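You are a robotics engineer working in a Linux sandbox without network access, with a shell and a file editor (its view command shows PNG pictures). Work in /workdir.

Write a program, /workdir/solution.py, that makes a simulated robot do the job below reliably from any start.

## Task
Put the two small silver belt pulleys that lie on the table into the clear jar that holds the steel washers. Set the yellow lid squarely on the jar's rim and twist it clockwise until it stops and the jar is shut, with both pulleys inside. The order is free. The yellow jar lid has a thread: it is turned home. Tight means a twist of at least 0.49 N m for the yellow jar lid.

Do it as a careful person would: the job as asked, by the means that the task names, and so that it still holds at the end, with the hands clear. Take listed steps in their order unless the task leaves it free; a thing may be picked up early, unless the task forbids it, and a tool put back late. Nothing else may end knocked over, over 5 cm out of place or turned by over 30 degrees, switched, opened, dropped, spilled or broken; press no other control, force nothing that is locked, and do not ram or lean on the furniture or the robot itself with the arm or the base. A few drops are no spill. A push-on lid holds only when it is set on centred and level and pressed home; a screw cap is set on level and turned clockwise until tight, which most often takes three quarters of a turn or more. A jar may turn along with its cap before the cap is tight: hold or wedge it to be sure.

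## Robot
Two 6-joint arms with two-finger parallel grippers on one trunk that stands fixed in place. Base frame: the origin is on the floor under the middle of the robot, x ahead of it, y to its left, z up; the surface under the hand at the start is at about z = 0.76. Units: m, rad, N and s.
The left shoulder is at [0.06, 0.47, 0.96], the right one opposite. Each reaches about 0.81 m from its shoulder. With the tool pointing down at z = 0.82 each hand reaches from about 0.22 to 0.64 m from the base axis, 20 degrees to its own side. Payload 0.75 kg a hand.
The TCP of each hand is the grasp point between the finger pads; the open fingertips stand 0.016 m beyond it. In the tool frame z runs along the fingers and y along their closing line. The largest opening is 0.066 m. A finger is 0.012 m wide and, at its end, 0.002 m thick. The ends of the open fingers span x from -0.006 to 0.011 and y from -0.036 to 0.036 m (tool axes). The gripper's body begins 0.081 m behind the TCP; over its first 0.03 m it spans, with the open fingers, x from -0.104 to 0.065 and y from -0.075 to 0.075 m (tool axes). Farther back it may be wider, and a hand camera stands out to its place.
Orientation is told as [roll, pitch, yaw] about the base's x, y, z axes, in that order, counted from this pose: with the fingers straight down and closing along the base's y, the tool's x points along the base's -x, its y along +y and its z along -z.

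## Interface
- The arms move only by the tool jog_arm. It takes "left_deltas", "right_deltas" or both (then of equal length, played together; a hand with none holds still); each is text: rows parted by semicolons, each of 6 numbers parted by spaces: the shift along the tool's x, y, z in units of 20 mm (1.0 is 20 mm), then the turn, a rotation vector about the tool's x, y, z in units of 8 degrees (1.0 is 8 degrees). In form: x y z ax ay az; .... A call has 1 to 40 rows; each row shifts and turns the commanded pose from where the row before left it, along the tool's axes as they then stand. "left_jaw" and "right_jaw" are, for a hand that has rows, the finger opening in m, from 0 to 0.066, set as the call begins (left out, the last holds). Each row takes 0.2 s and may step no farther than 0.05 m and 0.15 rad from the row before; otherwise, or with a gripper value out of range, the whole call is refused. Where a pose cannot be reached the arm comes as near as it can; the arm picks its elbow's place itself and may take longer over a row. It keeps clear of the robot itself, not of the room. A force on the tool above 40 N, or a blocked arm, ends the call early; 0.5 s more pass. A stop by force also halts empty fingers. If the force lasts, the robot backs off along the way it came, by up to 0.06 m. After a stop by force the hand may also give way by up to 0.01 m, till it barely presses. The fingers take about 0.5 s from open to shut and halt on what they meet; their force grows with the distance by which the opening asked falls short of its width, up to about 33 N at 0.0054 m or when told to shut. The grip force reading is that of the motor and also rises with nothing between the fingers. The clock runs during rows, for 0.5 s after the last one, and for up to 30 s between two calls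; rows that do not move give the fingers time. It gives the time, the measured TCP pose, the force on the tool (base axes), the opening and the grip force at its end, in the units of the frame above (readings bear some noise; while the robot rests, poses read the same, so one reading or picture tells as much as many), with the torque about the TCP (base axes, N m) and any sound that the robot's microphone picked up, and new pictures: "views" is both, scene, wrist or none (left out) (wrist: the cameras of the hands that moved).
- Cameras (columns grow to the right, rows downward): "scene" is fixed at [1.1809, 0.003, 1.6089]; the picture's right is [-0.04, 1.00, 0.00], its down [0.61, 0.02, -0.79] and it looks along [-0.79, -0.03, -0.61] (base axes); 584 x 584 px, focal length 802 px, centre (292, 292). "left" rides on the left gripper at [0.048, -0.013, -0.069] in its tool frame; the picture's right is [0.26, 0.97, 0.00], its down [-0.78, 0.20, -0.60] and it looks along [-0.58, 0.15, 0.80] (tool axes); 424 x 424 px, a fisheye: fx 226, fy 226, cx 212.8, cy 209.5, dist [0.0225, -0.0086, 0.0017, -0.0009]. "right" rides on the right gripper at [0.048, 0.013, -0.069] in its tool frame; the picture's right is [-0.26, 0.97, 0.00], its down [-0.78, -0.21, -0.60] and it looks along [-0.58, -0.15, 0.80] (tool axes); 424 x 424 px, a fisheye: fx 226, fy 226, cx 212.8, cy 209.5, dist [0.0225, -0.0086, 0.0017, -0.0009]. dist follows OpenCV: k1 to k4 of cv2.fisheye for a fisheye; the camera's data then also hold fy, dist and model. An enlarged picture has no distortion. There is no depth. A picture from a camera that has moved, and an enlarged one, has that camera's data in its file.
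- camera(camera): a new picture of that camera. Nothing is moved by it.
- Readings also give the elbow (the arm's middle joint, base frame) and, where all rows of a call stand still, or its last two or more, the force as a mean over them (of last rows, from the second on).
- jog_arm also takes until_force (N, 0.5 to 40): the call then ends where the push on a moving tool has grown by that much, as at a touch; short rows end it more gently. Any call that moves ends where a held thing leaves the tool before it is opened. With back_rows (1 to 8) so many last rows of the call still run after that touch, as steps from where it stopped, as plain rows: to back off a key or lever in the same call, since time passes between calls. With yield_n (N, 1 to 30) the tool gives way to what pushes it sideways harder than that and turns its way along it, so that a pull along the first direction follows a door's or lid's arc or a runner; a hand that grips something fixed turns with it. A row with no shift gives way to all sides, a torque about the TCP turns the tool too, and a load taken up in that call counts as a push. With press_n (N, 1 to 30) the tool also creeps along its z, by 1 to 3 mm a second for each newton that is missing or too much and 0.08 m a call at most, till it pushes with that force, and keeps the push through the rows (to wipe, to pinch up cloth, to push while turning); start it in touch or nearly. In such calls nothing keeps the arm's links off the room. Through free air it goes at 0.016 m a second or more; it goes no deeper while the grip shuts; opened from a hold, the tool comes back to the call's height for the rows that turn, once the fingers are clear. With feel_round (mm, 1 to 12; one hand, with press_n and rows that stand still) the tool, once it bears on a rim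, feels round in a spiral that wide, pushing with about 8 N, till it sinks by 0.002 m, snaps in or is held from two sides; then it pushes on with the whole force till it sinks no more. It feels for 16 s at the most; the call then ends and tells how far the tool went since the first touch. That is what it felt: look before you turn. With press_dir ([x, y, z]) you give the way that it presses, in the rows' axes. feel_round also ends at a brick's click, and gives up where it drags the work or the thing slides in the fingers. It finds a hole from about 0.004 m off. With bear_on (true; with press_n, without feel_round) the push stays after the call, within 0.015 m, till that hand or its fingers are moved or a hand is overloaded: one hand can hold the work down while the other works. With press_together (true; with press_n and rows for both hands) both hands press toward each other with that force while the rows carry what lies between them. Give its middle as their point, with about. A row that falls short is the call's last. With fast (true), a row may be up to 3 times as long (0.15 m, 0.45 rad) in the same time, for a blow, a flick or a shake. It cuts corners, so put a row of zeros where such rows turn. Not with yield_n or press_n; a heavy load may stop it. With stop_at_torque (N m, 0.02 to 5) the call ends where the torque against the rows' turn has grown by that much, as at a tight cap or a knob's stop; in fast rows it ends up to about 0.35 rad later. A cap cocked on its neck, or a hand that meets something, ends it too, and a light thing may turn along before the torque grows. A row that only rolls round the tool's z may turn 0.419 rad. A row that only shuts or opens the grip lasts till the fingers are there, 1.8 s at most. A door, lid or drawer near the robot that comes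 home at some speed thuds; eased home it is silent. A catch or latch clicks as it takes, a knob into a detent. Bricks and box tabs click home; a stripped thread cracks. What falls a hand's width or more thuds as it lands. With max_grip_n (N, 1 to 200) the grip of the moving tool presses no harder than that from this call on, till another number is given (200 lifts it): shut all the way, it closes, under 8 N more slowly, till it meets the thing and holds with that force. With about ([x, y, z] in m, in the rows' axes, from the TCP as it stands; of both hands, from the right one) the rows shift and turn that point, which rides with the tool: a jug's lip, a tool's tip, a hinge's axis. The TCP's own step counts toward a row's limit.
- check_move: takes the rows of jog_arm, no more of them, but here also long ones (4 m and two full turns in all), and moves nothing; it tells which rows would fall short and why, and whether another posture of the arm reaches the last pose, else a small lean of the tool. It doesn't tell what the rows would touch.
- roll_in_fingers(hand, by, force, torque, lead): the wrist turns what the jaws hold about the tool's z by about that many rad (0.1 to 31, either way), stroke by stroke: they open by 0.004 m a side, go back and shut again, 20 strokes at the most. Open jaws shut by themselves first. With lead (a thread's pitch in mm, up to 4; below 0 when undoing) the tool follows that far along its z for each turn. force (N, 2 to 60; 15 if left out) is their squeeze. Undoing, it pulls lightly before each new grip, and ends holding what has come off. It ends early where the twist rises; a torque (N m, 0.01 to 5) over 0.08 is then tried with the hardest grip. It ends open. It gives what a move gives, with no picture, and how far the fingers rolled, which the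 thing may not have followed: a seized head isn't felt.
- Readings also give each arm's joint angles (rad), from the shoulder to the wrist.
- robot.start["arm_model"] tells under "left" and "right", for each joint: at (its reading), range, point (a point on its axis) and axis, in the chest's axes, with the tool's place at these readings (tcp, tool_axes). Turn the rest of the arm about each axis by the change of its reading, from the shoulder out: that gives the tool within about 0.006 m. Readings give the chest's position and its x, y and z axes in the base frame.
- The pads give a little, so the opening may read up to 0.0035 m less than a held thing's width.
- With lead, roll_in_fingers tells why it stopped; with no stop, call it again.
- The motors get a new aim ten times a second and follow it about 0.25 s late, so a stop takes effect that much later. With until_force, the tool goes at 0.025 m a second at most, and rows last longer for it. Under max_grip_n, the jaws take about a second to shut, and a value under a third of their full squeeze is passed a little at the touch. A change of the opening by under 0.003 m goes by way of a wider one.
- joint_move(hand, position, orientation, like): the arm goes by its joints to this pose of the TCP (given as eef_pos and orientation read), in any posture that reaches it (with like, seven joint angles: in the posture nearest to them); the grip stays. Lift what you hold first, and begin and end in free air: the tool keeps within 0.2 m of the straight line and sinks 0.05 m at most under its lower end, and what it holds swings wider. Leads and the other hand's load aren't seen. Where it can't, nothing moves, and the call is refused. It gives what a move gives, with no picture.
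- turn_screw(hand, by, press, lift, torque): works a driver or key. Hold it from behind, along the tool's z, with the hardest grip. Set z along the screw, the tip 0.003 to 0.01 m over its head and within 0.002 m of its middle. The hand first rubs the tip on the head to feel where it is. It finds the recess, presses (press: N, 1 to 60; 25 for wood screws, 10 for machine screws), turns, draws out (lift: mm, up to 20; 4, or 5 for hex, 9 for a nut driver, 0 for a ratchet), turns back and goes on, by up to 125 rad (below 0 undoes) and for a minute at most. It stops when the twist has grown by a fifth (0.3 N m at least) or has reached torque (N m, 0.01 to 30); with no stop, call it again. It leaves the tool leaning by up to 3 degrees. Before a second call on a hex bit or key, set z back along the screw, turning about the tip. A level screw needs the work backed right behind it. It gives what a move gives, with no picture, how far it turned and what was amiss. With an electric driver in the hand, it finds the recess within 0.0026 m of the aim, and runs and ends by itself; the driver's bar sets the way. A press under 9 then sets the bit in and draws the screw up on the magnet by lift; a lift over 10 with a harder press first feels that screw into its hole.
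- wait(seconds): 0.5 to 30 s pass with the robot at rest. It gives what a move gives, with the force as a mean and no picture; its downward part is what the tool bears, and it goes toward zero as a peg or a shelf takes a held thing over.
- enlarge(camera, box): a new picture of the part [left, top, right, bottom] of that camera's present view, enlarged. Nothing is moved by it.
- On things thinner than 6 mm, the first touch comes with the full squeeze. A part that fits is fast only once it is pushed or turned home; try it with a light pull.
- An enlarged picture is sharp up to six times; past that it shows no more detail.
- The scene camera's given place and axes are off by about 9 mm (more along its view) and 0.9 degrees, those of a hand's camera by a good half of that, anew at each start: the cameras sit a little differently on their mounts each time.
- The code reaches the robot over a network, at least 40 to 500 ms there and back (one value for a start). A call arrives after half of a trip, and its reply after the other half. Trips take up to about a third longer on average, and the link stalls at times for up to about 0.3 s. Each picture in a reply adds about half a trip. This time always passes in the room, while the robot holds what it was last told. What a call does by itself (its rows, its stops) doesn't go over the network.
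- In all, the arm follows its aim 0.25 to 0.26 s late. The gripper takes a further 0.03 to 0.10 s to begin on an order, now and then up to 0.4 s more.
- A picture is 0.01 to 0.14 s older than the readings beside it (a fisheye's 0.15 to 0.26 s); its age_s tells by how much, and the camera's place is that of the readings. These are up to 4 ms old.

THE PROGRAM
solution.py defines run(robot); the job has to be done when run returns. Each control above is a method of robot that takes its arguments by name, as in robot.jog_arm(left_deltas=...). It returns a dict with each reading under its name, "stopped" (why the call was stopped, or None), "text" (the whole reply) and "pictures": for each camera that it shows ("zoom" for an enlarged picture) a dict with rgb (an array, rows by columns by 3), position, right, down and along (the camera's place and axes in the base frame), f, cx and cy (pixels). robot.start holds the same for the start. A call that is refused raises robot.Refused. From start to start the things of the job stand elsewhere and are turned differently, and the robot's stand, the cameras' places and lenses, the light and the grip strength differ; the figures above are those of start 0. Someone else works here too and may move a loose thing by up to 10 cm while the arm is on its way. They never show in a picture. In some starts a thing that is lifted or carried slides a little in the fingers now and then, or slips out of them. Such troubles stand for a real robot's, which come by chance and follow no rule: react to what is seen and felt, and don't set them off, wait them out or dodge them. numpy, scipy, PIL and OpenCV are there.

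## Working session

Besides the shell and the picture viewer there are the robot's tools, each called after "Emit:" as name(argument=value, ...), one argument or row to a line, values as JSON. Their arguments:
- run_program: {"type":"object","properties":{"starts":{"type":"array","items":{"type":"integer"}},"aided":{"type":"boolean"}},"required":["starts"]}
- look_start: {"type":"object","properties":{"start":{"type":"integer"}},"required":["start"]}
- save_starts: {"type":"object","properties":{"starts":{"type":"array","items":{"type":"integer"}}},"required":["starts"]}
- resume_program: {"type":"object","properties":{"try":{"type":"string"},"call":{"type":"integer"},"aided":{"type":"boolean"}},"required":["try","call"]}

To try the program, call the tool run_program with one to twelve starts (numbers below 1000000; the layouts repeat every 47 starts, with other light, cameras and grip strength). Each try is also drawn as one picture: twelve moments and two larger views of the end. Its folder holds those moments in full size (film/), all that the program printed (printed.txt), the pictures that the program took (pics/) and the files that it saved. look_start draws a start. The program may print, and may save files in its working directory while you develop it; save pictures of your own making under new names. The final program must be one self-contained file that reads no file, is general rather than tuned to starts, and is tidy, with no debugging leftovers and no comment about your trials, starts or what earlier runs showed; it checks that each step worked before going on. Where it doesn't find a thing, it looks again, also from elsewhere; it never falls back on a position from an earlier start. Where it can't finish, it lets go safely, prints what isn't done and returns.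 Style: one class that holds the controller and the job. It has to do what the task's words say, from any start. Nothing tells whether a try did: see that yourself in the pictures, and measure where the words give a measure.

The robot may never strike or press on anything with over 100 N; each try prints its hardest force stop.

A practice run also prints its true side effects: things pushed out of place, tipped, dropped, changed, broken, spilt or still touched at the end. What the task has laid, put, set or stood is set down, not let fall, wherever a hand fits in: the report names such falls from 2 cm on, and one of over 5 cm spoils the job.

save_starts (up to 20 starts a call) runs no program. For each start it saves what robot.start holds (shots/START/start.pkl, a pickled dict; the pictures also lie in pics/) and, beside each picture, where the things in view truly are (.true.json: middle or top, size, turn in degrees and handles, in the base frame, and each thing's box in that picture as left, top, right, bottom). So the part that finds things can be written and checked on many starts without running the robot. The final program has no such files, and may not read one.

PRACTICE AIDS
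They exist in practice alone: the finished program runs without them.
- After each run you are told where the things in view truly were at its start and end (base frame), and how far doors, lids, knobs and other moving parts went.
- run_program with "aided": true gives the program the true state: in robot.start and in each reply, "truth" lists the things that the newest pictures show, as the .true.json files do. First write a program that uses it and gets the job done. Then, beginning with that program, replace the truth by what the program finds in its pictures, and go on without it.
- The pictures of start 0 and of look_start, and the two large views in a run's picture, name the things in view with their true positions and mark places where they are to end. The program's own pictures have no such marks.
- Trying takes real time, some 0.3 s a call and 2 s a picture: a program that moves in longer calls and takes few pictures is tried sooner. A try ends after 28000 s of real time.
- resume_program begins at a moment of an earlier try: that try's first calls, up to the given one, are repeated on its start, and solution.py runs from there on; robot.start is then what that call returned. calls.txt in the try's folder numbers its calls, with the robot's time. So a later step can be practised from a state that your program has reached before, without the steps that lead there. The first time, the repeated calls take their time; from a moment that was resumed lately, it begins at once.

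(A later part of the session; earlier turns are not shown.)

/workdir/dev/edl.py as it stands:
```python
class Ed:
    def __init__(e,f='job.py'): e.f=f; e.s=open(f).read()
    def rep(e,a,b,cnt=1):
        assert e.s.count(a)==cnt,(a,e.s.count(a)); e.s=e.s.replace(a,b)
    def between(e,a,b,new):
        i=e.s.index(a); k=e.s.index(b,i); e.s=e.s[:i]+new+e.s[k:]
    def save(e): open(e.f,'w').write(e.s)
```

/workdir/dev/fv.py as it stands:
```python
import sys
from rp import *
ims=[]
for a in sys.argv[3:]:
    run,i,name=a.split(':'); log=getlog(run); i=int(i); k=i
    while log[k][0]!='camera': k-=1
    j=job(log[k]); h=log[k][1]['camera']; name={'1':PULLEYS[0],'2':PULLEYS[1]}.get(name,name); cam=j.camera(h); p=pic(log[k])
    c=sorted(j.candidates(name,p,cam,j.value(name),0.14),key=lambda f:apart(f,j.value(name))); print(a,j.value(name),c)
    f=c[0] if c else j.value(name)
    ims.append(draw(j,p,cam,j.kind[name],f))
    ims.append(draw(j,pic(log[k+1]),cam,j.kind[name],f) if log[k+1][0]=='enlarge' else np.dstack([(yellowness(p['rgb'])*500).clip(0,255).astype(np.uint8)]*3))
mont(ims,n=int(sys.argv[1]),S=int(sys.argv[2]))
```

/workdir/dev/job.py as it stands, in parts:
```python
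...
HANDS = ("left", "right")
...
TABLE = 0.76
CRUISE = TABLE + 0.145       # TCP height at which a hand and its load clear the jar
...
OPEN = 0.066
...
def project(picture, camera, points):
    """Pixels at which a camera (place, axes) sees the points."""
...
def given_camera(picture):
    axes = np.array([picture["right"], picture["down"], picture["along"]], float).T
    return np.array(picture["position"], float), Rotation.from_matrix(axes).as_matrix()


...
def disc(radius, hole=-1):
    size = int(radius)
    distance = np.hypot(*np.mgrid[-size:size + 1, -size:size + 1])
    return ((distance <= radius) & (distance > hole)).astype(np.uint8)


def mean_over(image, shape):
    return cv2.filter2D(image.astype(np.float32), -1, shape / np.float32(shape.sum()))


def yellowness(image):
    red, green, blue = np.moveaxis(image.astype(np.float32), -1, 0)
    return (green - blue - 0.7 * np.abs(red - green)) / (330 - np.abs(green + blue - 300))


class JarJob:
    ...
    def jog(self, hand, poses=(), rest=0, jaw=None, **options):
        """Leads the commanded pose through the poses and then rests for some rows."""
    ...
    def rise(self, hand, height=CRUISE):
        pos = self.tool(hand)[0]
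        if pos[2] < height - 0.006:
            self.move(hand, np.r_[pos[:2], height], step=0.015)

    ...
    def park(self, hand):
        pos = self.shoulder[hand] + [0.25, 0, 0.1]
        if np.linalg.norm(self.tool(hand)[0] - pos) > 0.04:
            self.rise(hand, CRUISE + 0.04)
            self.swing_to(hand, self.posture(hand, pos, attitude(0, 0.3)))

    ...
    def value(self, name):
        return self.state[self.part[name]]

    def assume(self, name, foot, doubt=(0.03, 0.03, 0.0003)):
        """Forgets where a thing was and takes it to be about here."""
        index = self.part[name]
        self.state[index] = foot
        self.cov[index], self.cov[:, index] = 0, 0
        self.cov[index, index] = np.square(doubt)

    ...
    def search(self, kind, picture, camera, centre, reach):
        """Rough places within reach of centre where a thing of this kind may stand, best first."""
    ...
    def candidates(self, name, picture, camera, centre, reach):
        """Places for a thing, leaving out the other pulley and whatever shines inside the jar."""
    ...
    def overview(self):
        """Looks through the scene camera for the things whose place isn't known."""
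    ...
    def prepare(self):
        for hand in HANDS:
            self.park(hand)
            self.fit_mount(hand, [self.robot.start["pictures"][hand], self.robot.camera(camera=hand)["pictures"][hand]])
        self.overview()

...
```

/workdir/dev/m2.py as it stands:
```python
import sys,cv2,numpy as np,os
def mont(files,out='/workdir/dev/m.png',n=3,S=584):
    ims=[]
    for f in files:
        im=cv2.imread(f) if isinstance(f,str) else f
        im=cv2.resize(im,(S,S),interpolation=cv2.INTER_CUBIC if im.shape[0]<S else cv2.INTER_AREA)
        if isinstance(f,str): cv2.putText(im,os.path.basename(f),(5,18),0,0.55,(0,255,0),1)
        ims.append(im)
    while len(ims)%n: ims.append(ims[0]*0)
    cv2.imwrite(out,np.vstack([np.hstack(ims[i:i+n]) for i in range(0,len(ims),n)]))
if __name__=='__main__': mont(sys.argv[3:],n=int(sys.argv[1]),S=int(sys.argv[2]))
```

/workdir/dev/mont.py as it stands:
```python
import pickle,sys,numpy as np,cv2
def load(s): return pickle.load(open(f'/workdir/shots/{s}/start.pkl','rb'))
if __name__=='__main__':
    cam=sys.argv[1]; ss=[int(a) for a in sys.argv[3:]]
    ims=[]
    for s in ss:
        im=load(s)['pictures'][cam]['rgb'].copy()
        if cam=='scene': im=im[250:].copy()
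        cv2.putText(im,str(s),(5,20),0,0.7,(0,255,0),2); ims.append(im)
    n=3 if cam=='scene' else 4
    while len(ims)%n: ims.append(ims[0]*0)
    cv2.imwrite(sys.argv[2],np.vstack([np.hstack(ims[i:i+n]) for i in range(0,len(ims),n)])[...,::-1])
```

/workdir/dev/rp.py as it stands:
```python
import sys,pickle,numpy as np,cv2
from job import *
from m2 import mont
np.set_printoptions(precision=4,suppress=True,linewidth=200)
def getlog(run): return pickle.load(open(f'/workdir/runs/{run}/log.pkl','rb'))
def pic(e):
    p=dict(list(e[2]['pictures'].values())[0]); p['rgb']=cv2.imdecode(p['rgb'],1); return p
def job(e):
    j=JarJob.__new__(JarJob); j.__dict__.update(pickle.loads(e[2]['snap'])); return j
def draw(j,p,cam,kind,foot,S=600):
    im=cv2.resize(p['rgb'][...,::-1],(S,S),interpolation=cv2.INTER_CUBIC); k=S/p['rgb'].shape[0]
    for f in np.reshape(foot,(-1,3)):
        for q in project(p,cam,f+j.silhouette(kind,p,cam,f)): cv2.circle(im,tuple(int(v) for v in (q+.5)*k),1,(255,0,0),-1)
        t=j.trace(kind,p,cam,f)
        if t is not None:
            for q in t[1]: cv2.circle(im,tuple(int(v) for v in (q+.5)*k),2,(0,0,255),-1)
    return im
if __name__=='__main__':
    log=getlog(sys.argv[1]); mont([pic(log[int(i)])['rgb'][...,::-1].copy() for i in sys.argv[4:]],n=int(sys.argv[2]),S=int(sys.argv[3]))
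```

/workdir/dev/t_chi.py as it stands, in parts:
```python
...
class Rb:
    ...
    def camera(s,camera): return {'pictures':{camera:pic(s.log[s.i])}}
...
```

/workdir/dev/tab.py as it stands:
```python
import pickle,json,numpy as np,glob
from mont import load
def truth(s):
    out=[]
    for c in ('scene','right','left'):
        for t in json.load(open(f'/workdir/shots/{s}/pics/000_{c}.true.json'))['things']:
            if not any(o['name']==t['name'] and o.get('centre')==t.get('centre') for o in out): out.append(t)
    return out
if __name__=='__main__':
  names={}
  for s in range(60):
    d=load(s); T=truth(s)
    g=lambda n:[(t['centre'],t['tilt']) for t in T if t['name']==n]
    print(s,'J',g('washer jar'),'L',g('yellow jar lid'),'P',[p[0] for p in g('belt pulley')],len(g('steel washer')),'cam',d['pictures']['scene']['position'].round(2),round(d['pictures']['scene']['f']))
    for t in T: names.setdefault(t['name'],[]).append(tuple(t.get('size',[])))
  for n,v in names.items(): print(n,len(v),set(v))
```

View /workdir/dev/m.png

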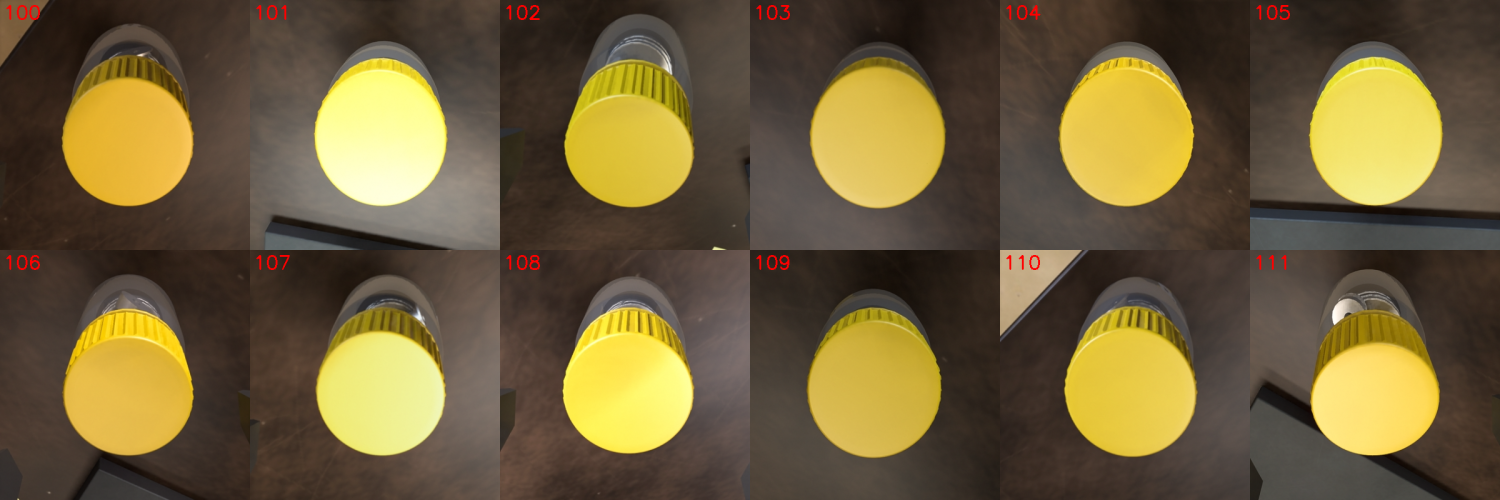

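```bash
cd /workdir/runs; echo == 111; tac 024_start111/trace.txt | sed '/> take/q' | tac | cut -c1-170; echo == 102; sed -n '/> check_hold/,/> let_go/p' 024_start102/trace.txt | head -34 | cut -c1-170; cd ../dev; python3 fv.py 4 400 024_start108:139:jar 024_start108:193:lid; grep -n "see l jar" ../runs/024_start108/trace.txt | cut -c1-120 | sed -n 8,22p
```

```text
== 111
253 248.0 > take right jar
254 249.6    mv r err [ 1.1  0.7 -1.5] [ 0.4013 -0.068   0.9035] z[ 9.6 11.1] F[13.7, 17.1, -1.6] T[-0.3, 0.3, 0.0] o0.0659
255 250.5    mv r err [ 0.1  0.7 -4.9] [ 0.4003 -0.068   0.8852] z[ 9.6 10.9] F[3.6, 3.6, 6.1] T[-0.36, 0.38, -0.04] o0.0659
257 250.5    see r jar zoom  True [ 0.401  -0.0678  0.7599] rel [-0.  -0.1 -0.4]
257 250.5 > lower right [ 0.4002 -0.0688  0.856 ]
258 251.5    nd r [-0.2  0.6 25.6] lag -5.2 [ 0.4    -0.0682  0.8817] z[ 9.5 10.9] F[2.6, 3.4, 6.6] T[-0.34, 0.36, -0.01] o0.0659 0.01
259 252.2    nd r [-0.7 -0.1 21.6] lag -5.2 [ 0.3994 -0.0689  0.8776] z[ 9.6 10.9] F[3.7, 4.1, 6.8] T[-0.28, 0.34, -0.07] o0.0659 0.0
260 253.0    nd r [-1.  -0.6 18.5] lag -4.4 [ 0.3992 -0.0694  0.8745] z[ 9.6 10.9] F[3.9, 4.2, 5.8] T[-0.34, 0.33, -0.02] o0.0659 0.02
261 253.7    nd r [ 0.3 -0.8 13.9] lag -5.3 [ 0.4005 -0.0696  0.8699] z[ 9.7 10.7] F[3.2, 3.9, 5.6] T[-0.29, 0.33, -0.03] o0.0659 0.01
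262 254.5    nd r [ 0.8 -0.3 10.9] lag -4.2 [ 0.401  -0.0691  0.867 ] z[ 9.8 10.6] F[3.0, 3.7, 5.6] T[-0.37, 0.37, -0.02] o0.0659 0.02
263 255.2    nd r [ 0.6 -0.7  6.9] lag -4.2 [ 0.4008 -0.0695  0.8629] z[ 9.7 10.7] F[3.3, 4.3, 6.3] T[-0.44, 0.16, 0.03] o0.0659 -0.01
264 256.0    nd r [-0.2 -0.2  2.8] lag -4.2 [ 0.4    -0.069   0.8589] z[ 9.7 10.6] F[4.1, 3.0, 6.4] T[-0.37, 0.25, 0.01] o0.0659 0.04
265 256.8    nd r [-0.   0.7 -0.2] lag -4.4 [ 0.4001 -0.068   0.8559] z[ 9.9 11. ] F[2.4, 5.4, 5.5] T[-0.42, 0.2, 0.03] o0.0659 0.03
      = lower -0.00015353137898987956
       [ 0.4001 -0.068   0.8554] z[ 9.8 11.1] F[2.0, 2.8, 6.9] T[-0.4, 0.22, -0.04] o0.0520
266 258.5 > set_down right [ 0.4449 -0.022   0.7606] 0.018
267 260.2    mv r err [-0.3 -0.1 -2.2] [ 0.3998 -0.0682  0.8724] z[ 9.7 10.9] F[-1.3, -3.3, -8.2] T[0.37, -0.25, 0.02] o0.0520
268 261.6    mv r err [ 0.4 -0.7 -2.2] [ 0.4444 -0.0229  0.8724] z[ 9.6 10.8] F[-16.7, -19.7, 1.1] T[0.25, -0.18, 0.05] o0.0520
269 262.5    mv r err [2.4 1.4 5. ] [ 0.4464 -0.0208  0.8726] z[10.3 11.4] F[2.0, 1.8, 13.1] T[-0.2, 0.31, -0.12] o0.0520
269 262.5 > lower right [ 0.444  -0.0223  0.8366]
270 263.3    nd r [ 2.1  1.3 35.9] lag 8.7 [ 0.4462 -0.021   0.8725] z[10.4 11.6] F[1.1, 0.3, 13.3] T[0.19, 0.09, -0.04] o0.0520 -0.02
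271 264.1    nd r [ 2.   1.2 35.8] lag 13.1 [ 0.446  -0.0211  0.8724] z[10.5 11.7] F[11.4, 11.5, 20.0] T[-0.32, 0.5, -0.04] o0.0520 0.04
272 265.0    nd r  lag 3.8 [ 0.444  -0.0228  0.8719] z[10.  11.1] F[-9.0, -13.4, 7.5] T[0.52, -0.25, 0.02] o0.0520 -0.01
      = lower 0.03580380606808253
272 265.0 > let_go right 0.066
       [ 0.4399 -0.0258  0.8574] z[8.6 9.7] F[-9.3, -12.0, -1.4] T[0.21, -0.24, 0.01] o0.0659
274 268.3    mv r err [ 0.3  0.8 -2.5] [ 0.4402 -0.025   0.9025] z[8.5 9.6] F[-2.4, -3.6, -9.1] T[0.39, -0.23, -0.03] o0.0659
275 269.5    mv r err [ 1.4  0.8 -1.4] [ 0.4321 -0.0377  0.9236] z[6.2 7.3] F[-1.3, -1.2, -7.2] T[0.29, -0.38, 0.1] o0.0659
277 269.5    see r jar zoom  True [ 0.4434 -0.0241  0.7606] rel [-1.5 -2.1 -0.2]
277 269.5 > recover
278 270.9    mv r err [1.1 0.3 0.5] [ 0.4331 -0.0374  0.9455] z[6.2 7.3] F[-2.9, -3.6, -8.7] T[0.31, -0.31, -0.03] o0.0659
== 102
144 138.1 > check_hold left
145 138.1    see l lid fish  True [0.5851 0.5352 0.8776] rel [-0.1  0.1 -0.2]
      = check_hold True
146 139.7    mv l err [-0.7 -0.4  0.5] [0.582  0.5272 0.9162] z[27.7 14.9] F[1.6, 2.3, -8.2] T[-0.15, -0.29, -0.12] o0.0519
147 140.7    mv l err [-1.1 -2.4 -1.3] [0.5816 0.5252 0.8984] z[27.6 15.2] F[1.7, 0.1, 6.6] T[0.01, 0.31, 0.23] o0.0519
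147 140.7 > lower left [0.5827 0.5276 0.8797]
148 141.4    nd l [-0.9 -1.5 15.6] lag -1.8 [0.5818 0.526  0.8953] z[27.5 15.4] F[0.2, -0.2, 6.0] T[0.01, 0.33, 0.22] o0.0519 -0.02
149 142.2    nd l [-1.  -1.6 12.4] lag -1.5 [0.5817 0.5259 0.8921] z[27.6 15.5] F[1.7, -0.5, 6.0] T[0.02, 0.33, 0.23] o0.0519 0.01
150 143.0    nd l [-0.   0.8  8.9] lag -1.4 [0.5827 0.5283 0.8886] z[27.7 16. ] F[1.8, 0.4, 3.9] T[0.07, 0.33, 0.16] o0.0519 0.01
151 143.8    nd l [0.5 0.8 4.8] lag -1.3 [0.5832 0.5283 0.8845] z[27.8 16. ] F[1.7, 0.2, 5.7] T[0.02, 0.32, 0.25] o0.0519 0.01
152 144.6    nd l [ 0.1  0.4 -0. ] lag -1.9 [0.5828 0.5279 0.8797] z[27.6 15.9] F[0.4, -1.9, 5.2] T[0.2, 0.35, 0.18] o0.0519 -0.03
      = lower -4.948511595748162e-05
153 145.5    nd l [ 0.5 -3.3 -2.7] lag -1.4 [0.5826 0.5292 0.879 ] z[27.8 16.3] F[1.3, -0.5, 5.7] T[-0.08, 0.0, 0.01] o0.0519 0.0
154 146.3    nd l [-0.9 -1.2 -4.3] lag -1.7 [0.5812 0.5313 0.8774] z[27.6 16.8] F[1.5, -0.3, 6.2] T[0.0, 0.17, 0.16] o0.0519 0.03
155 147.1    nd l [-1.3 -1.1 -5.8] lag -2.2 [0.5808 0.5314 0.8759] z[27.4 16.8] F[0.5, -1.6, 6.4] T[-0.01, 0.32, 0.28] o0.0519 0.0
156 147.9    nd l [ -0.4   0.7 -10.4] lag -6.6 [0.5817 0.5324 0.8716] z[28.1 13.7] F[5.5, -0.9, 2.7] T[0.11, 0.27, 0.12] o0.0520 -0.03
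157 148.7    nd l [ -1.4   0.3 -13.4] lag -9.2 [0.5807 0.5331 0.8687] z[28.1 10.8] F[-1.1, -1.4, 2.7] T[0.16, 0.33, 0.12] o0.0520 -0.01
158 149.4    nd l [  1.1   0.1 -13.2] lag -8.5 [0.583  0.534  0.8689] z[28.9  9.1] F[3.5, -1.8, 2.7] T[0.12, 0.46, 0.1] o0.0520 0.02
159 150.2    nd l [ -0.3  -0.2 -14.8] lag -9.1 [0.5814 0.5349 0.8674] z[28.7  6.5] F[-10.7, -1.9, 0.2] T[0.06, -0.32, -0.1] o0.0520 -0.01
160 151.0    nd l [ -0.2  -0.4 -14.8] lag -7.7 [0.5816 0.5347 0.8674] z[28.7  6.5] F[-13.1, -2.5, 0.7] T[0.07, -0.12, -0.08] o0.0517 -0.02
160 151.0 > lower left [0.5817 0.5351 0.8462]
161 151.8    nd l [ 0.5  0.4 20.4] lag -4.7 [0.5822 0.5355 0.8666] z[28.8  6.4] F[-5.8, -1.6, 4.8] T[-0.04, 0.45, 0.08] o0.0517 0.02
162 152.6    nd l [ 2.   0.5 18.9] lag -2.0 [0.5838 0.5357 0.8651] z[29.1  6.5] F[0.3, -0.6, 5.7] T[-0.03, 0.41, 0.12] o0.0517 0.0
163 153.4    nd l  lag -8.5 [0.5826 0.5355 0.8643] z[28.8  6.5] F[-2.0, -1.3, -0.3] T[0.05, -0.32, -0.11] o0.0517 0.04
      = lower 0.018863463557118765
163 153.4 > let_go left 0.066
235 235.2 > check_hold left
236 235.2    see l jar fish  True [0.4278 0.1165 0.8046] rel [-0.4 -0.6 -0.6]
      = check_hold True
236 235.2 > set_down left [0.5842 0.5356 0.761 ] 0.05
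237 239.8    mv l err [-1.3  0.3 -3.3] [0.5823 0.5363 0.9033] z[-0.   0.3] F[-24.0, -2.8, -2.4] T[0.0, -0.37, -0.07] o0.0513
238 241.2    mv l err [-2.3  0.  -4. ] [0.5813 0.536  0.8635] z[-0.3  0.1] F[2.3, 0.1, 3.9] T[0.06, 0.38, -0.01] o0.0513
238 241.2 > lower left [0.5836 0.536  0.8365]
239 242.0    nd l [-0.6  0.8 22.7] lag -4.8 [0.583  0.5367 0.8592] z[ 0.4 -0. ] F[2.6, -0.6, 4.1] T[0.11, 0.34, 0.06] o0.0513 0.05
024_start108:139:jar [0.6688 0.4499 0.7602] []
024_start108:193:lid [0.6961 0.4532 0.7599] [array([0.6937, 0.4505, 0.7599])]
72: 49  49.2    see l jar zoom  True [0.6089 0.4    0.7602] rel [0.1 0.2 0.3]
90: 60  62.0    see l jar fish  True [0.6094 0.4005 0.7602] rel [-0.  -0.3  0. ]
97: 64  66.5    see l jar fish  True [0.6095 0.4002 0.7603] rel [-0.2 -0.3  0.3]
112: 78  80.7    see l jar zoom  True [0.6095 0.4    0.7604] rel [-0.2  0.6  0.2]
115: 82  83.4    see l jar zoom  True [0.6095 0.4001 0.7604] rel [-0. -0.  0.]
134: 93  95.3    see l jar zoom  True [0.6094 0.4001 0.7604] rel [0.1 0.  0.1]
140: 97  98.1    see l jar zoom  True [0.6094 0.4001 0.7604] rel [-0.1 -0.2 -0. ]
169:120 122.1    see l jar zoom  True [0.5799 0.3813 0.7603] rel [ 0.4  1.3 -0.1]
178:123 124.5    see l jar fish  False [0.6716 0.4484 0.7603] rel [0. 0. 0.]
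179:123 124.5    see l jar fish MOVED True [0.6689 0.45   0.7602] rel [89.1 68.7 -0.3]
223:156 162.5    see l jar zoom  True [0.6698 0.4427 0.76  ] rel [ 1.  -7.4 -0.1]
233:159 164.9    see l jar zoom  False [0.6718 0.4487 0.76  ] rel [0. 0. 0.]
234:159 164.9    see l jar zoom MOVED False [0.6718 0.4487 0.76  ] rel [0. 0. 0.]
235:160 164.9    see l jar zoom  False [0.5828 0.3807 0.76  ] rel [0. 0. 0.]
236:160 164.9    see l jar zoom MOVED True [0.5798 0.3807 0.76  ] rel [-90.1 -62.    0.1]
```

View /workdir/dev/m.png

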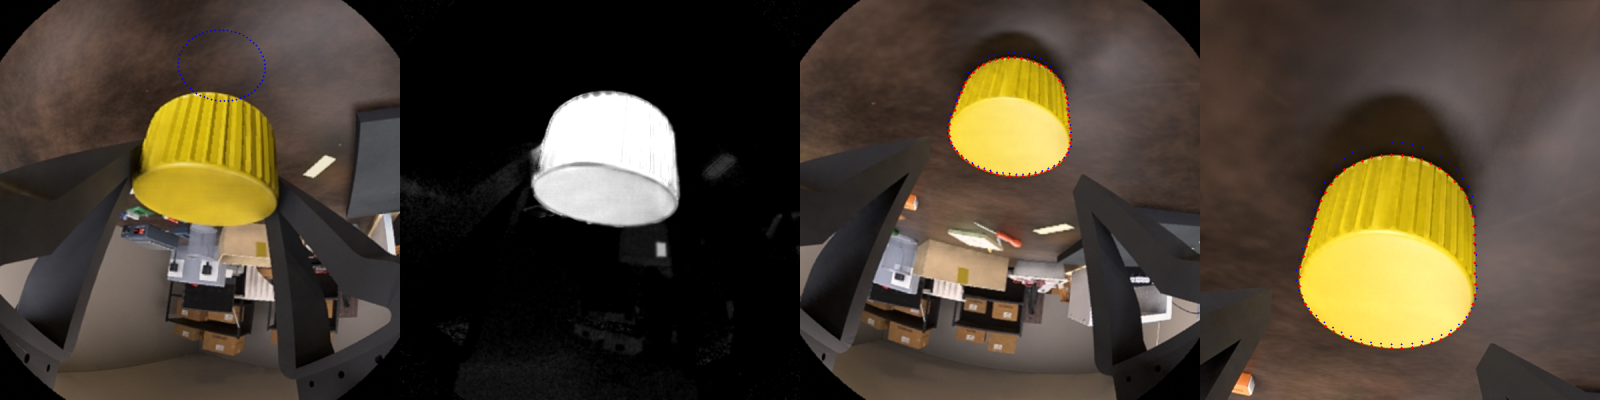

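```bash
cd /workdir/dev; python3 - <<'E'
from t_chi import *
log=getlog('024_start108'); ims=[]
for i in (122,155):
    j=job(log[i]); p=pic(log[i]); cam=j.camera('left'); c=j.candidates('jar',p,cam,j.value('jar'),0.14); print(c,j.standing)
    ims.append(draw(j,p,cam,'jar',c[0])); ims.append(np.dstack([(yellowness(p['rgb'])*300).clip(0,255).astype(np.uint8)]*3))
mont(ims,n=4,S=400)
E
```

```text
[array([0.6717, 0.4493, 0.7603])] {'lid': True, 'jar': True}
[array([0.5798, 0.3817, 0.76  ]), array([0.6728, 0.4427, 0.76  ])] {'lid': True}
```

View /workdir/dev/m.png

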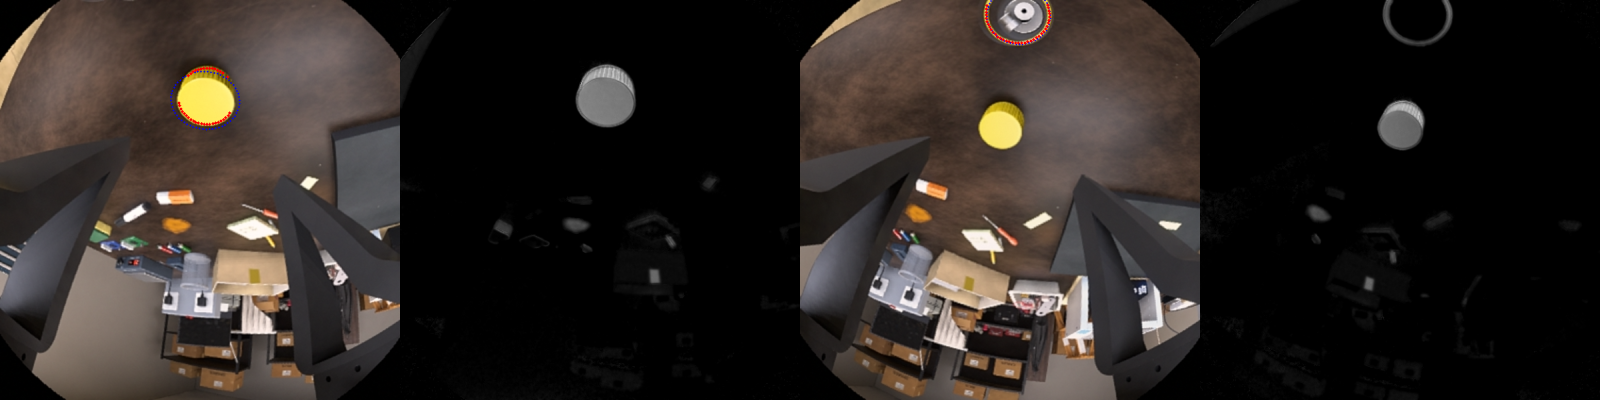

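```bash
cd /workdir/dev; python3 - <<'E'
from edl import Ed
e=Ed()
e.rep('''            line = ((cv2.morphologyEx(yellow, cv2.MORPH_TOPHAT, disc(6)) - 0.03) / 0.1).clip(0, 1) * (yellow > 0.08)
''','''            ground = cv2.morphologyEx(yellow, cv2.MORPH_OPEN, disc(6))
            line = ((yellow - np.maximum(ground, 1.6 * ground) - 0.03) / 0.1).clip(0, 1) * (yellow > 0.08)
''')
e.rep('''        if moved:
            self.assume(name, foot)
        for slack in (0.025 if kind == "capped jar" else 0.002, 0.04):
''','''        usual = 0.025 if kind == "capped jar" else 0.002
        if moved:
            self.assume(name, foot)
        for slack in [usual] if moved else [usual, 0.04]:
''')
e.save()
E
python3 t_chi.py 024 023 | tail -50; python3 - <<'E'
import pickle
for r in pickle.load(open('/workdir/dev/chi.pkl','rb')):
    if r[6]>0.045 and r[7]>=0: print(r[0],r[1],r[2],r[3],'moved'*r[5],'d %.3f chi %.0f'%(r[6],r[7]),r[8])
E
```

```text
pulley  target 141 untraced 0 [ 7.  8. 10. 13. 21. 28.]
pulley  other 135 untraced 34 [  6.   8.  11.  13.  22. 117.]
lid  target 84 untraced 0 [ 2.  5.  7. 12. 18. 26.]
lid  other 147 untraced 2 [ 2.  3.  5.  7. 12. 28.]
lid hold target 26 untraced 0 [ 4.  6. 17. 43. 44. 44.]
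jar  target 226 untraced 0 [10. 14. 20. 26. 36. 44.]
jar  other 115 untraced 34 [ 3.  5.  8. 11. 16. 22.]
capped jar  target 150 untraced 4 [ 1.  2.  5.  9. 12. 32.]
capped jar hold target 21 untraced 1 [ 4.  4.  6.  7.  9. 11.]
024_start101 20 jar jar  35
024_start102 98 jar jar  36
024_start102 143 jar jar  44
024_start103 59 jar jar  44
024_start103 181 jar capped jar  -1
024_start103 181 jar capped jar moved -1
024_start103 184 jar capped jar  -1
024_start103 184 jar capped jar moved -1
024_start106 277 jar capped jar  32
024_start109 179 jar capped jar  -1
024_start109 179 jar capped jar moved -1
024_start109 182 jar capped jar  -1
024_start109 182 jar capped jar moved -1
024_start111 85 jar jar  30
024_start111 89 jar jar  32
023_start12 166 jar jar  38
023_start13 194 jar jar  41
023_start13 281 jar jar  36
023_start19 20 jar jar  31
023_start24 17 jar jar  32
023_start24 20 jar jar  29
023_start24 60 jar jar  32
023_start27 219 jar jar  36
023_start27 242 jar jar  36
023_start3 218 hold capped jar  -1
023_start46 203 jar jar  29
023_start6 127 hold lid  44
023_start6 166 hold lid  43
023_start6 206 hold lid  41
023_start6 244 hold lid  43
023_start6 283 hold lid  42
023_start8 157 jar jar  31
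024_start103 28 first pulley lid  d 0.060 chi 575 False
024_start103 28 first pulley lid moved d 0.060 chi 87 False
024_start103 31 first pulley lid  d 0.068 chi 829 False
024_start103 31 first pulley lid moved d 0.068 chi 3 True
024_start104 69 first pulley pulley  d 0.171 chi 32 True
024_start104 175 second pulley pulley  d 0.092 chi 12 True
024_start107 22 jar jar  d 0.098 chi 22 True
024_start107 80 second pulley pulley  d 0.139 chi 28 True
024_start107 133 lid lid  d 0.122 chi 21 True
024_start108 155 jar jar  d 0.112 chi 14 True
024_start108 158 jar jar  d 0.107 chi 5460 False
024_start108 158 jar jar moved d 0.107 chi 1 True
023_start13 15 jar pulley  d 0.111 chi 36 True
023_start13 18 jar pulley  d 0.101 chi 3383 False
023_start13 18 jar pulley moved d 0.101 chi 7 True
023_start19 34 first pulley pulley  d 0.066 chi 21 True
023_start19 37 first pulley pulley  d 0.082 chi 17 True
023_start24 11 jar jar  d 0.046 chi 19 True
023_start24 11 jar lid  d 0.052 chi 9 True
023_start24 23 first pulley pulley  d 0.087 chi 20 True
023_start24 30 first pulley pulley  d 0.070 chi 5652 False
023_start24 30 first pulley pulley moved d 0.070 chi 3 True
023_start27 45 first pulley pulley  d 0.078 chi 16 True
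023_start3 70 second pulley pulley  d 0.071 chi 13 True
023_start46 103 lid lid  d 0.116 chi 21 True
023_start8 72 second pulley pulley  d 0.076 chi 15 True
```

```bash
cd /workdir/dev; python3 t_start.py
```

```text
7 ['second pulley'] [-1.  18.5 19.6] 12 1.8
10 [] [7.1 7.1 5.  4.1] 5 1.9
15 [] [16.9  7.3  8.8  8. ] 5 1.5
18 [] [48.5 39.7 31.1 34.5] 4 1.9
24 ['jar'] [-1.  35.7 41.1] 3 1.7
25 ['jar'] [-1.   8.3  8.3] 3 1.6
51 [] [-1.  15.9 16.6 18.6] 6 1.9
```

```bash
cd /workdir/dev; grep -h "found" ../runs/024_start10[47]/trace.txt | cut -c1-250; grep "see\|!!\|> locate" ../runs/024_start104/trace.txt | sed -n 18,48p | cut -c1-120; python3 fv.py 4 400 024_start103:181:jar 024_start109:179:jar 024_start106:277:jar;  python3 - <<'E'
import cv2,numpy as np
from mont import load
from job import *
from tab import truth
m=cv2.imread('m.png'); 
for k,s in enumerate((24,25)):
    p=load(s)['pictures']['scene']; c=[t['centre'] for t in truth(s) if t['name']=='washer jar'][0]; u,v=project(p,given_camera(p),np.array(c)).astype(int)
    m[400:800,800+400*k:1200+400*k]=cv2.resize(p['rgb'][max(v-70,0):v+70,max(u-70,0):u+70,::-1],(400,400),interpolation=cv2.INTER_CUBIC)
cv2.imwrite('m.png',m)
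E
```

```text
      found {'lid': array([ 0.4098, -0.2041,  0.76  ]), 'jar': array([ 0.3258, -0.0731,  0.76  ])}
      found {'lid': array([ 0.4107, -0.179 ,  0.76  ]), 'jar': array([ 0.3296, -0.0522,  0.76  ])}
      found {'lid': array([ 0.4075, -0.174 ,  0.76  ]), 'jar': array([ 0.3247, -0.0479,  0.7601])}
      found {'first pulley': array([0.4111, 0.1621, 0.76  ])}
      found {'first pulley': array([0.4111, 0.1621, 0.76  ])}
      found {'jar': array([0.3889, 0.0384, 0.7602])}
      found {'jar': array([0.3926, 0.0406, 0.7602])}
 66  39.0    see r first pulley zoom  False [ 0.185 -0.176  0.76 ] rel [0. 0. 0.]
 66  39.0    see r first pulley zoom MOVED False [ 0.185 -0.176  0.76 ] rel [0. 0. 0.]
 67  39.0    see r first pulley zoom  False [ 0.253 -0.001  0.76 ] rel [0. 0. 0.]
 67  39.0    see r first pulley zoom MOVED False [ 0.253 -0.001  0.76 ] rel [0. 0. 0.]
 69  42.3    see r jar fish  False [ 0.3329 -0.049   0.76  ] rel [0. 0. 0.]
 69  42.3    see r lid fish  False [ 0.4247 -0.1732  0.76  ] rel [0. 0. 0.]
 69  42.3    see r lid fish MOVED False [ 0.4247 -0.1732  0.76  ] rel [0. 0. 0.]
 70  42.3    see r first pulley zoom  True [0.3514 0.1288 0.76  ] rel [-97.9 138.5  -0. ]
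 73  48.5    see l lid fish  True [ 0.4175 -0.186   0.76  ] rel [4.4 4.8 2.8]
 74  48.5    see l first pulley zoom  True [0.3369 0.1412 0.7599] rel [-24.   10.1   0. ]
 76  51.7    see l jar fish  True [ 0.326  -0.0485  0.76  ] rel [-1.3  0.4 -1.3]
 77  51.7    see l first pulley zoom  True [0.3345 0.1416 0.76  ] rel [0.4 0.4 0.2]
 79  56.7    see l jar fish  True [ 0.3266 -0.048   0.76  ] rel [ 0.6  0.7 -0.6]
 80  56.7    see l first pulley zoom  True [0.3331 0.1415 0.76  ] rel [ 0.2 -0.4 -1.1]
 83  60.0    see l first pulley zoom  True [0.3334 0.1415 0.7599] rel [-0.1 -0.3 -0.2]
 87  63.1    see l first pulley zoom  False [0.3554 0.1785 0.7599] rel [0. 0. 0.]
 87  63.1    see l first pulley zoom MOVED True [0.3554 0.1778 0.7599] rel [22.  36.3  0. ]
 87  63.1 !! take RuntimeError('the first pulley has moved')
 87  63.1 !! fetch RuntimeError('the first pulley has moved')
 87  63.1 !! stow RuntimeError('the first pulley has moved')
 89  68.0 > locate jar
 89  68.0 > locate first pulley
 92  71.5    see l first pulley zoom  True [0.3552 0.1779 0.7599] rel [-0.2  0.2 -0.2]
 96  75.4    see l first pulley zoom  True [0.3549 0.1779 0.7599] rel [-0.3 -0.1  0. ]
110  90.3    see l jar zoom  True [ 0.3251 -0.0484  0.7602] rel [0.5 0.8 1.1]
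110  90.3    see l lid fish  True [ 0.4075 -0.1741  0.7601] rel [0.3 0.3 0.3]
114  92.8    see l jar zoom  True [ 0.3246 -0.0479  0.7601] rel [-0.4  0.2  0.3]
114  92.8    see l lid fish  True [ 0.4075 -0.174   0.76  ] rel [-0.  -0.1  0. ]
122 102.4 > locate jar
122 102.4 > locate second pulley
134 112.3    see r lid fish  True [ 0.4076 -0.1741  0.76  ] rel [ 0.1 -0.1  0. ]
024_start103:181:jar [ 0.4286 -0.121   0.8092] [array([ 0.429 , -0.1221,  0.8069])]
024_start109:179:jar [ 0.4299 -0.1209  0.8044] [array([ 0.4299, -0.1219,  0.8031])]
024_start106:277:jar [ 0.4313 -0.1194  0.8106] [array([ 0.4279, -0.1195,  0.8147])]
```

View /workdir/dev/m.png

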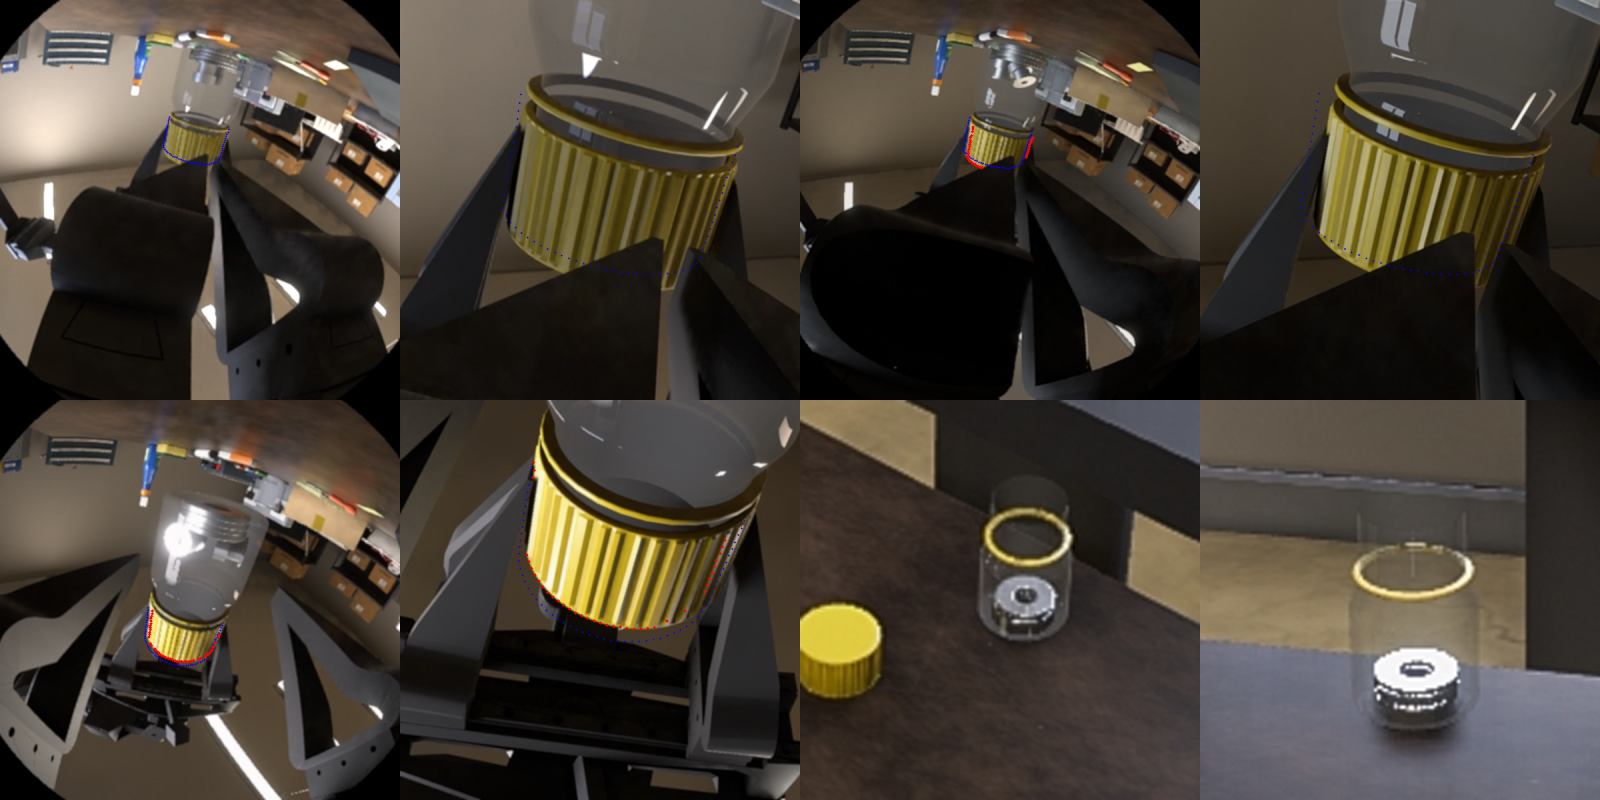

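```bash
cd /workdir/dev; python3 - <<'E'
from rp import *
from mont import load
ims=[]
for run,T in (('024_start104',{'pulley':[0.333,0.145],'jar':[0.327,-0.044],'lid':[0.41,-0.17]}),('024_start107',{'pulley':[0.307,0.133],'jar':[0.395,0.04],'lid':[0.46,-0.12]})):
    log=getlog(run); i=[k for k,e in enumerate(log) if e[0]=='camera' and e[1]['camera']=='scene'][0]
    j=job(log[i]); p=pic(log[i]); cam=given_camera(p); print(run,cam[0],p['f'])
    ims.append(p['rgb'][...,::-1].copy()); u,v=project(p,cam,np.array([0.38,0,0.78])).astype(int); ims.append(p['rgb'][max(v-130,0):v+130,max(u-130,0):u+130,::-1].copy())
    for k,c in T.items(): print(k,j.search(k,p,cam,np.r_[c,TABLE],0.1))
    k=i+1
    while log[k][0]=='enlarge': k+=1
    print('enlarges',k-i-1); ims.append(pic(log[i+1 if run[-1]=='7' else i+3])['rgb'][...,::-1].copy())
mont(ims,n=3,S=500)
p=load(24)['pictures']['scene']; print(j.search('jar',p,given_camera(p),np.array([0.296,0.191,TABLE]),0.15))
E
```

```text
024_start104 [0.3112 0.6033 1.3883] 669.3
pulley [array([0.233, 0.104, 0.76 ]), array([0.264, 0.045, 0.76 ])]
jar [array([ 0.326, -0.073,  0.76 ])]
lid [array([ 0.4097, -0.2041,  0.76  ])]
enlarges 21
024_start107 [0.3273 0.657  1.3274] 714.5
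pulley [array([0.406, 0.168, 0.76 ]), array([0.374, 0.049, 0.76 ])]
jar []
lid []
enlarges 9
[]
```

View /workdir/dev/m.png

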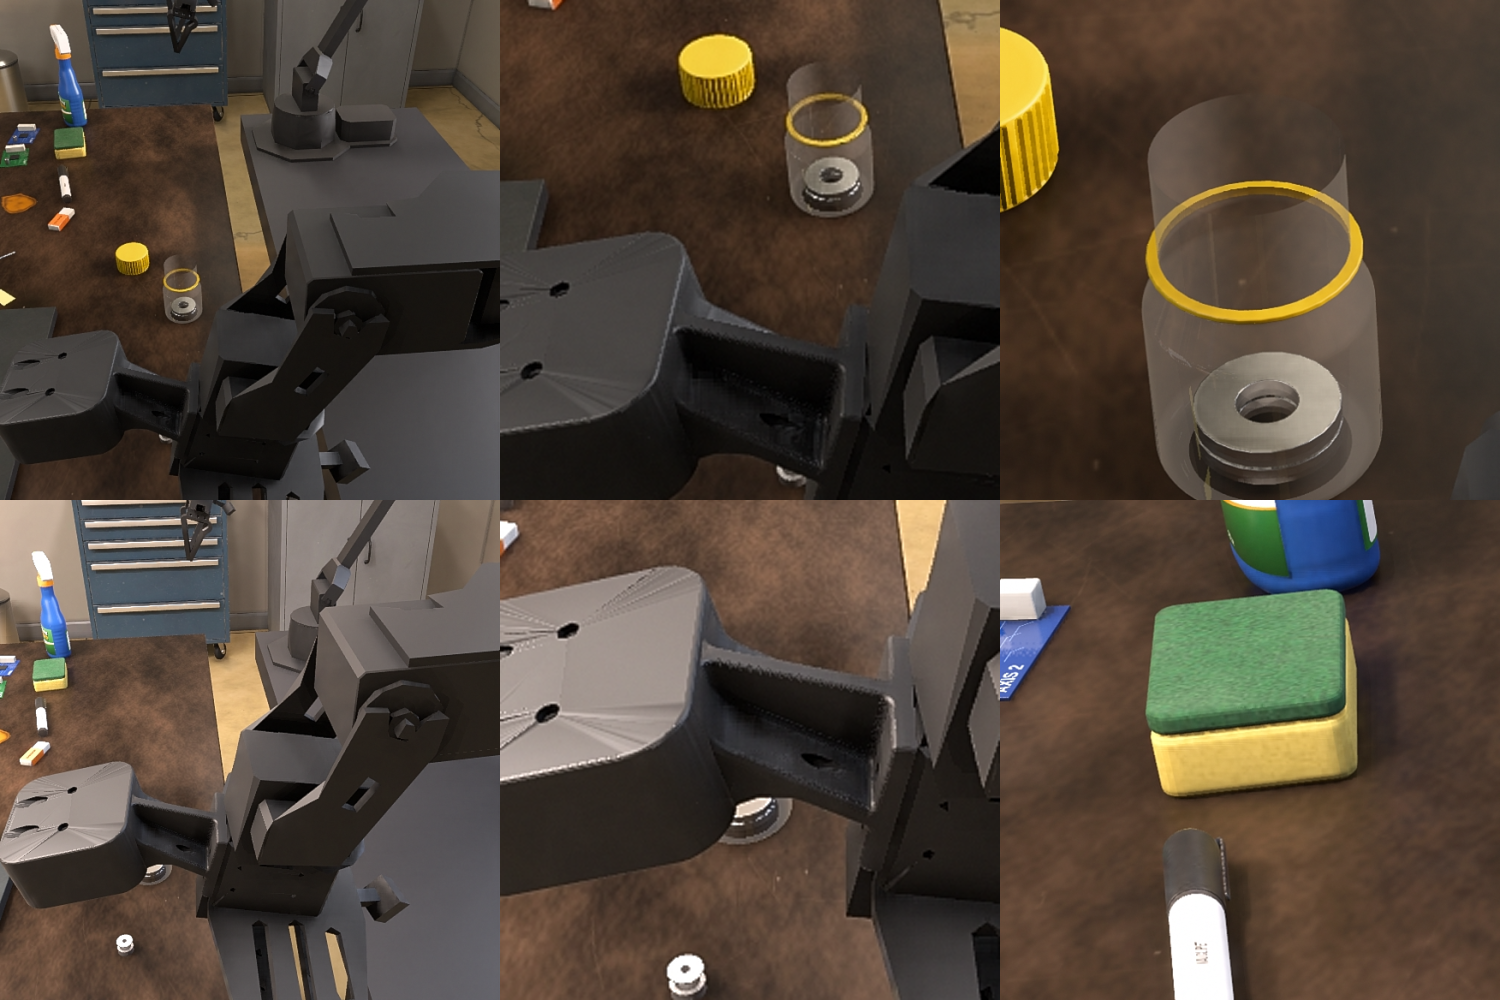

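```bash
cd /workdir/dev; python3 - <<'E'
from edl import Ed
e=Ed()
e.rep('''            ground = cv2.morphologyEx(yellow, cv2.MORPH_OPEN, disc(6))
            line = ((yellow - np.maximum(ground, 1.6 * ground) - 0.03) / 0.1).clip(0, 1) * (yellow > 0.08)
''','''            line = ((cv2.morphologyEx(yellow, cv2.MORPH_TOPHAT, disc(6)) - 0.03) / 0.1).clip(0, 1) * (yellow > 0.08)
''')
e.rep('score -= mean_over(line, disc(17))','score -= mean_over(np.maximum(line, yellow > 0.2), disc(17))')
e.rep('''    def prepare(self):
        for hand in HANDS:''','''    def prepare(self):
        self.overview()
        for hand in HANDS:''')
e.rep('''["pictures"][hand]])
        self.overview()
''','''["pictures"][hand]])
''')
e.rep('''        self.done.add(name)
        self.rise(hand)
''','''        self.done.add(name)
        self.rise(hand)
        self.jog(hand, rest=3, jaw=OPEN)
''')
e.save()
E
python3 t_chi.py 024 023 | head -9; python3 - <<'E'
import pickle
for r in pickle.load(open('/workdir/dev/chi.pkl','rb')):
    if r[0]=='024_start108' and r[3]=='jar' and 120<r[1]<160: print(r[0],r[1],r[2],r[3],'moved'*r[5],'d %.3f chi %.0f'%(r[6],r[7]),r[8])
E
python3 t_start.py
```

```text
pulley  target 141 untraced 0 [ 7.  8. 10. 13. 22. 28.]
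pulley  other 135 untraced 34 [  6.   8.  11.  13.  21. 117.]
lid  target 84 untraced 0 [ 2.  5.  7. 12. 18. 26.]
lid  other 146 untraced 2 [ 2.  3.  5.  7. 12. 28.]
lid hold target 26 untraced 0 [ 4.  6. 17. 43. 44. 44.]
jar  target 226 untraced 0 [10. 14. 20. 27. 36. 45.]
jar  other 120 untraced 35 [ 3.  5.  8. 10. 16. 22.]
capped jar  target 150 untraced 4 [ 1.  2.  5.  9. 12. 32.]
capped jar hold target 21 untraced 1 [ 4.  4.  6.  7.  9. 11.]
024_start108 155 jar jar  d 0.112 chi 14 True
024_start108 158 jar jar  d 0.107 chi 5460 False
024_start108 158 jar jar moved d 0.107 chi 1 True
7 ['second pulley'] [-1.  18.  19.3] 12 2.0
10 [] [7.1 7.3 4.8 5.2] 5 2.1
15 [] [16.9  7.3  8.8  8. ] 5 1.8
18 [] [48.5 39.7 31.1 34.5] 4 2.0
24 [] [-1.  47.9 36.3 41.7] 4 2.0
25 ['jar'] [-1.   8.3  8.3] 3 1.7
51 [] [-1.  15.9 16.6 18.6] 6 2.0
```

```bash
cd /workdir/dev; python3 - <<'E'
from edl import Ed
e=Ed()
e.rep('''        self.rise(hand)
        self.jog(hand, rest=3, jaw=OPEN)
''','''        self.rise(hand)
''')
e.rep('''    def park(self, hand):
''','''    def park(self, hand):
        """Takes an empty hand out of the way, with its fingers open."""
''')
e.rep('''            self.rise(hand, CRUISE + 0.04)
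''','''            self.rise(hand, CRUISE + 0.04)
            self.jog(hand, rest=3, jaw=OPEN)
''')
e.save()
E
python3 fake.py 0 err 0 3 7 12; cat job.py wrap.py > ../solution.py; cp job.py job_025.py
```

```text
(no output)
```

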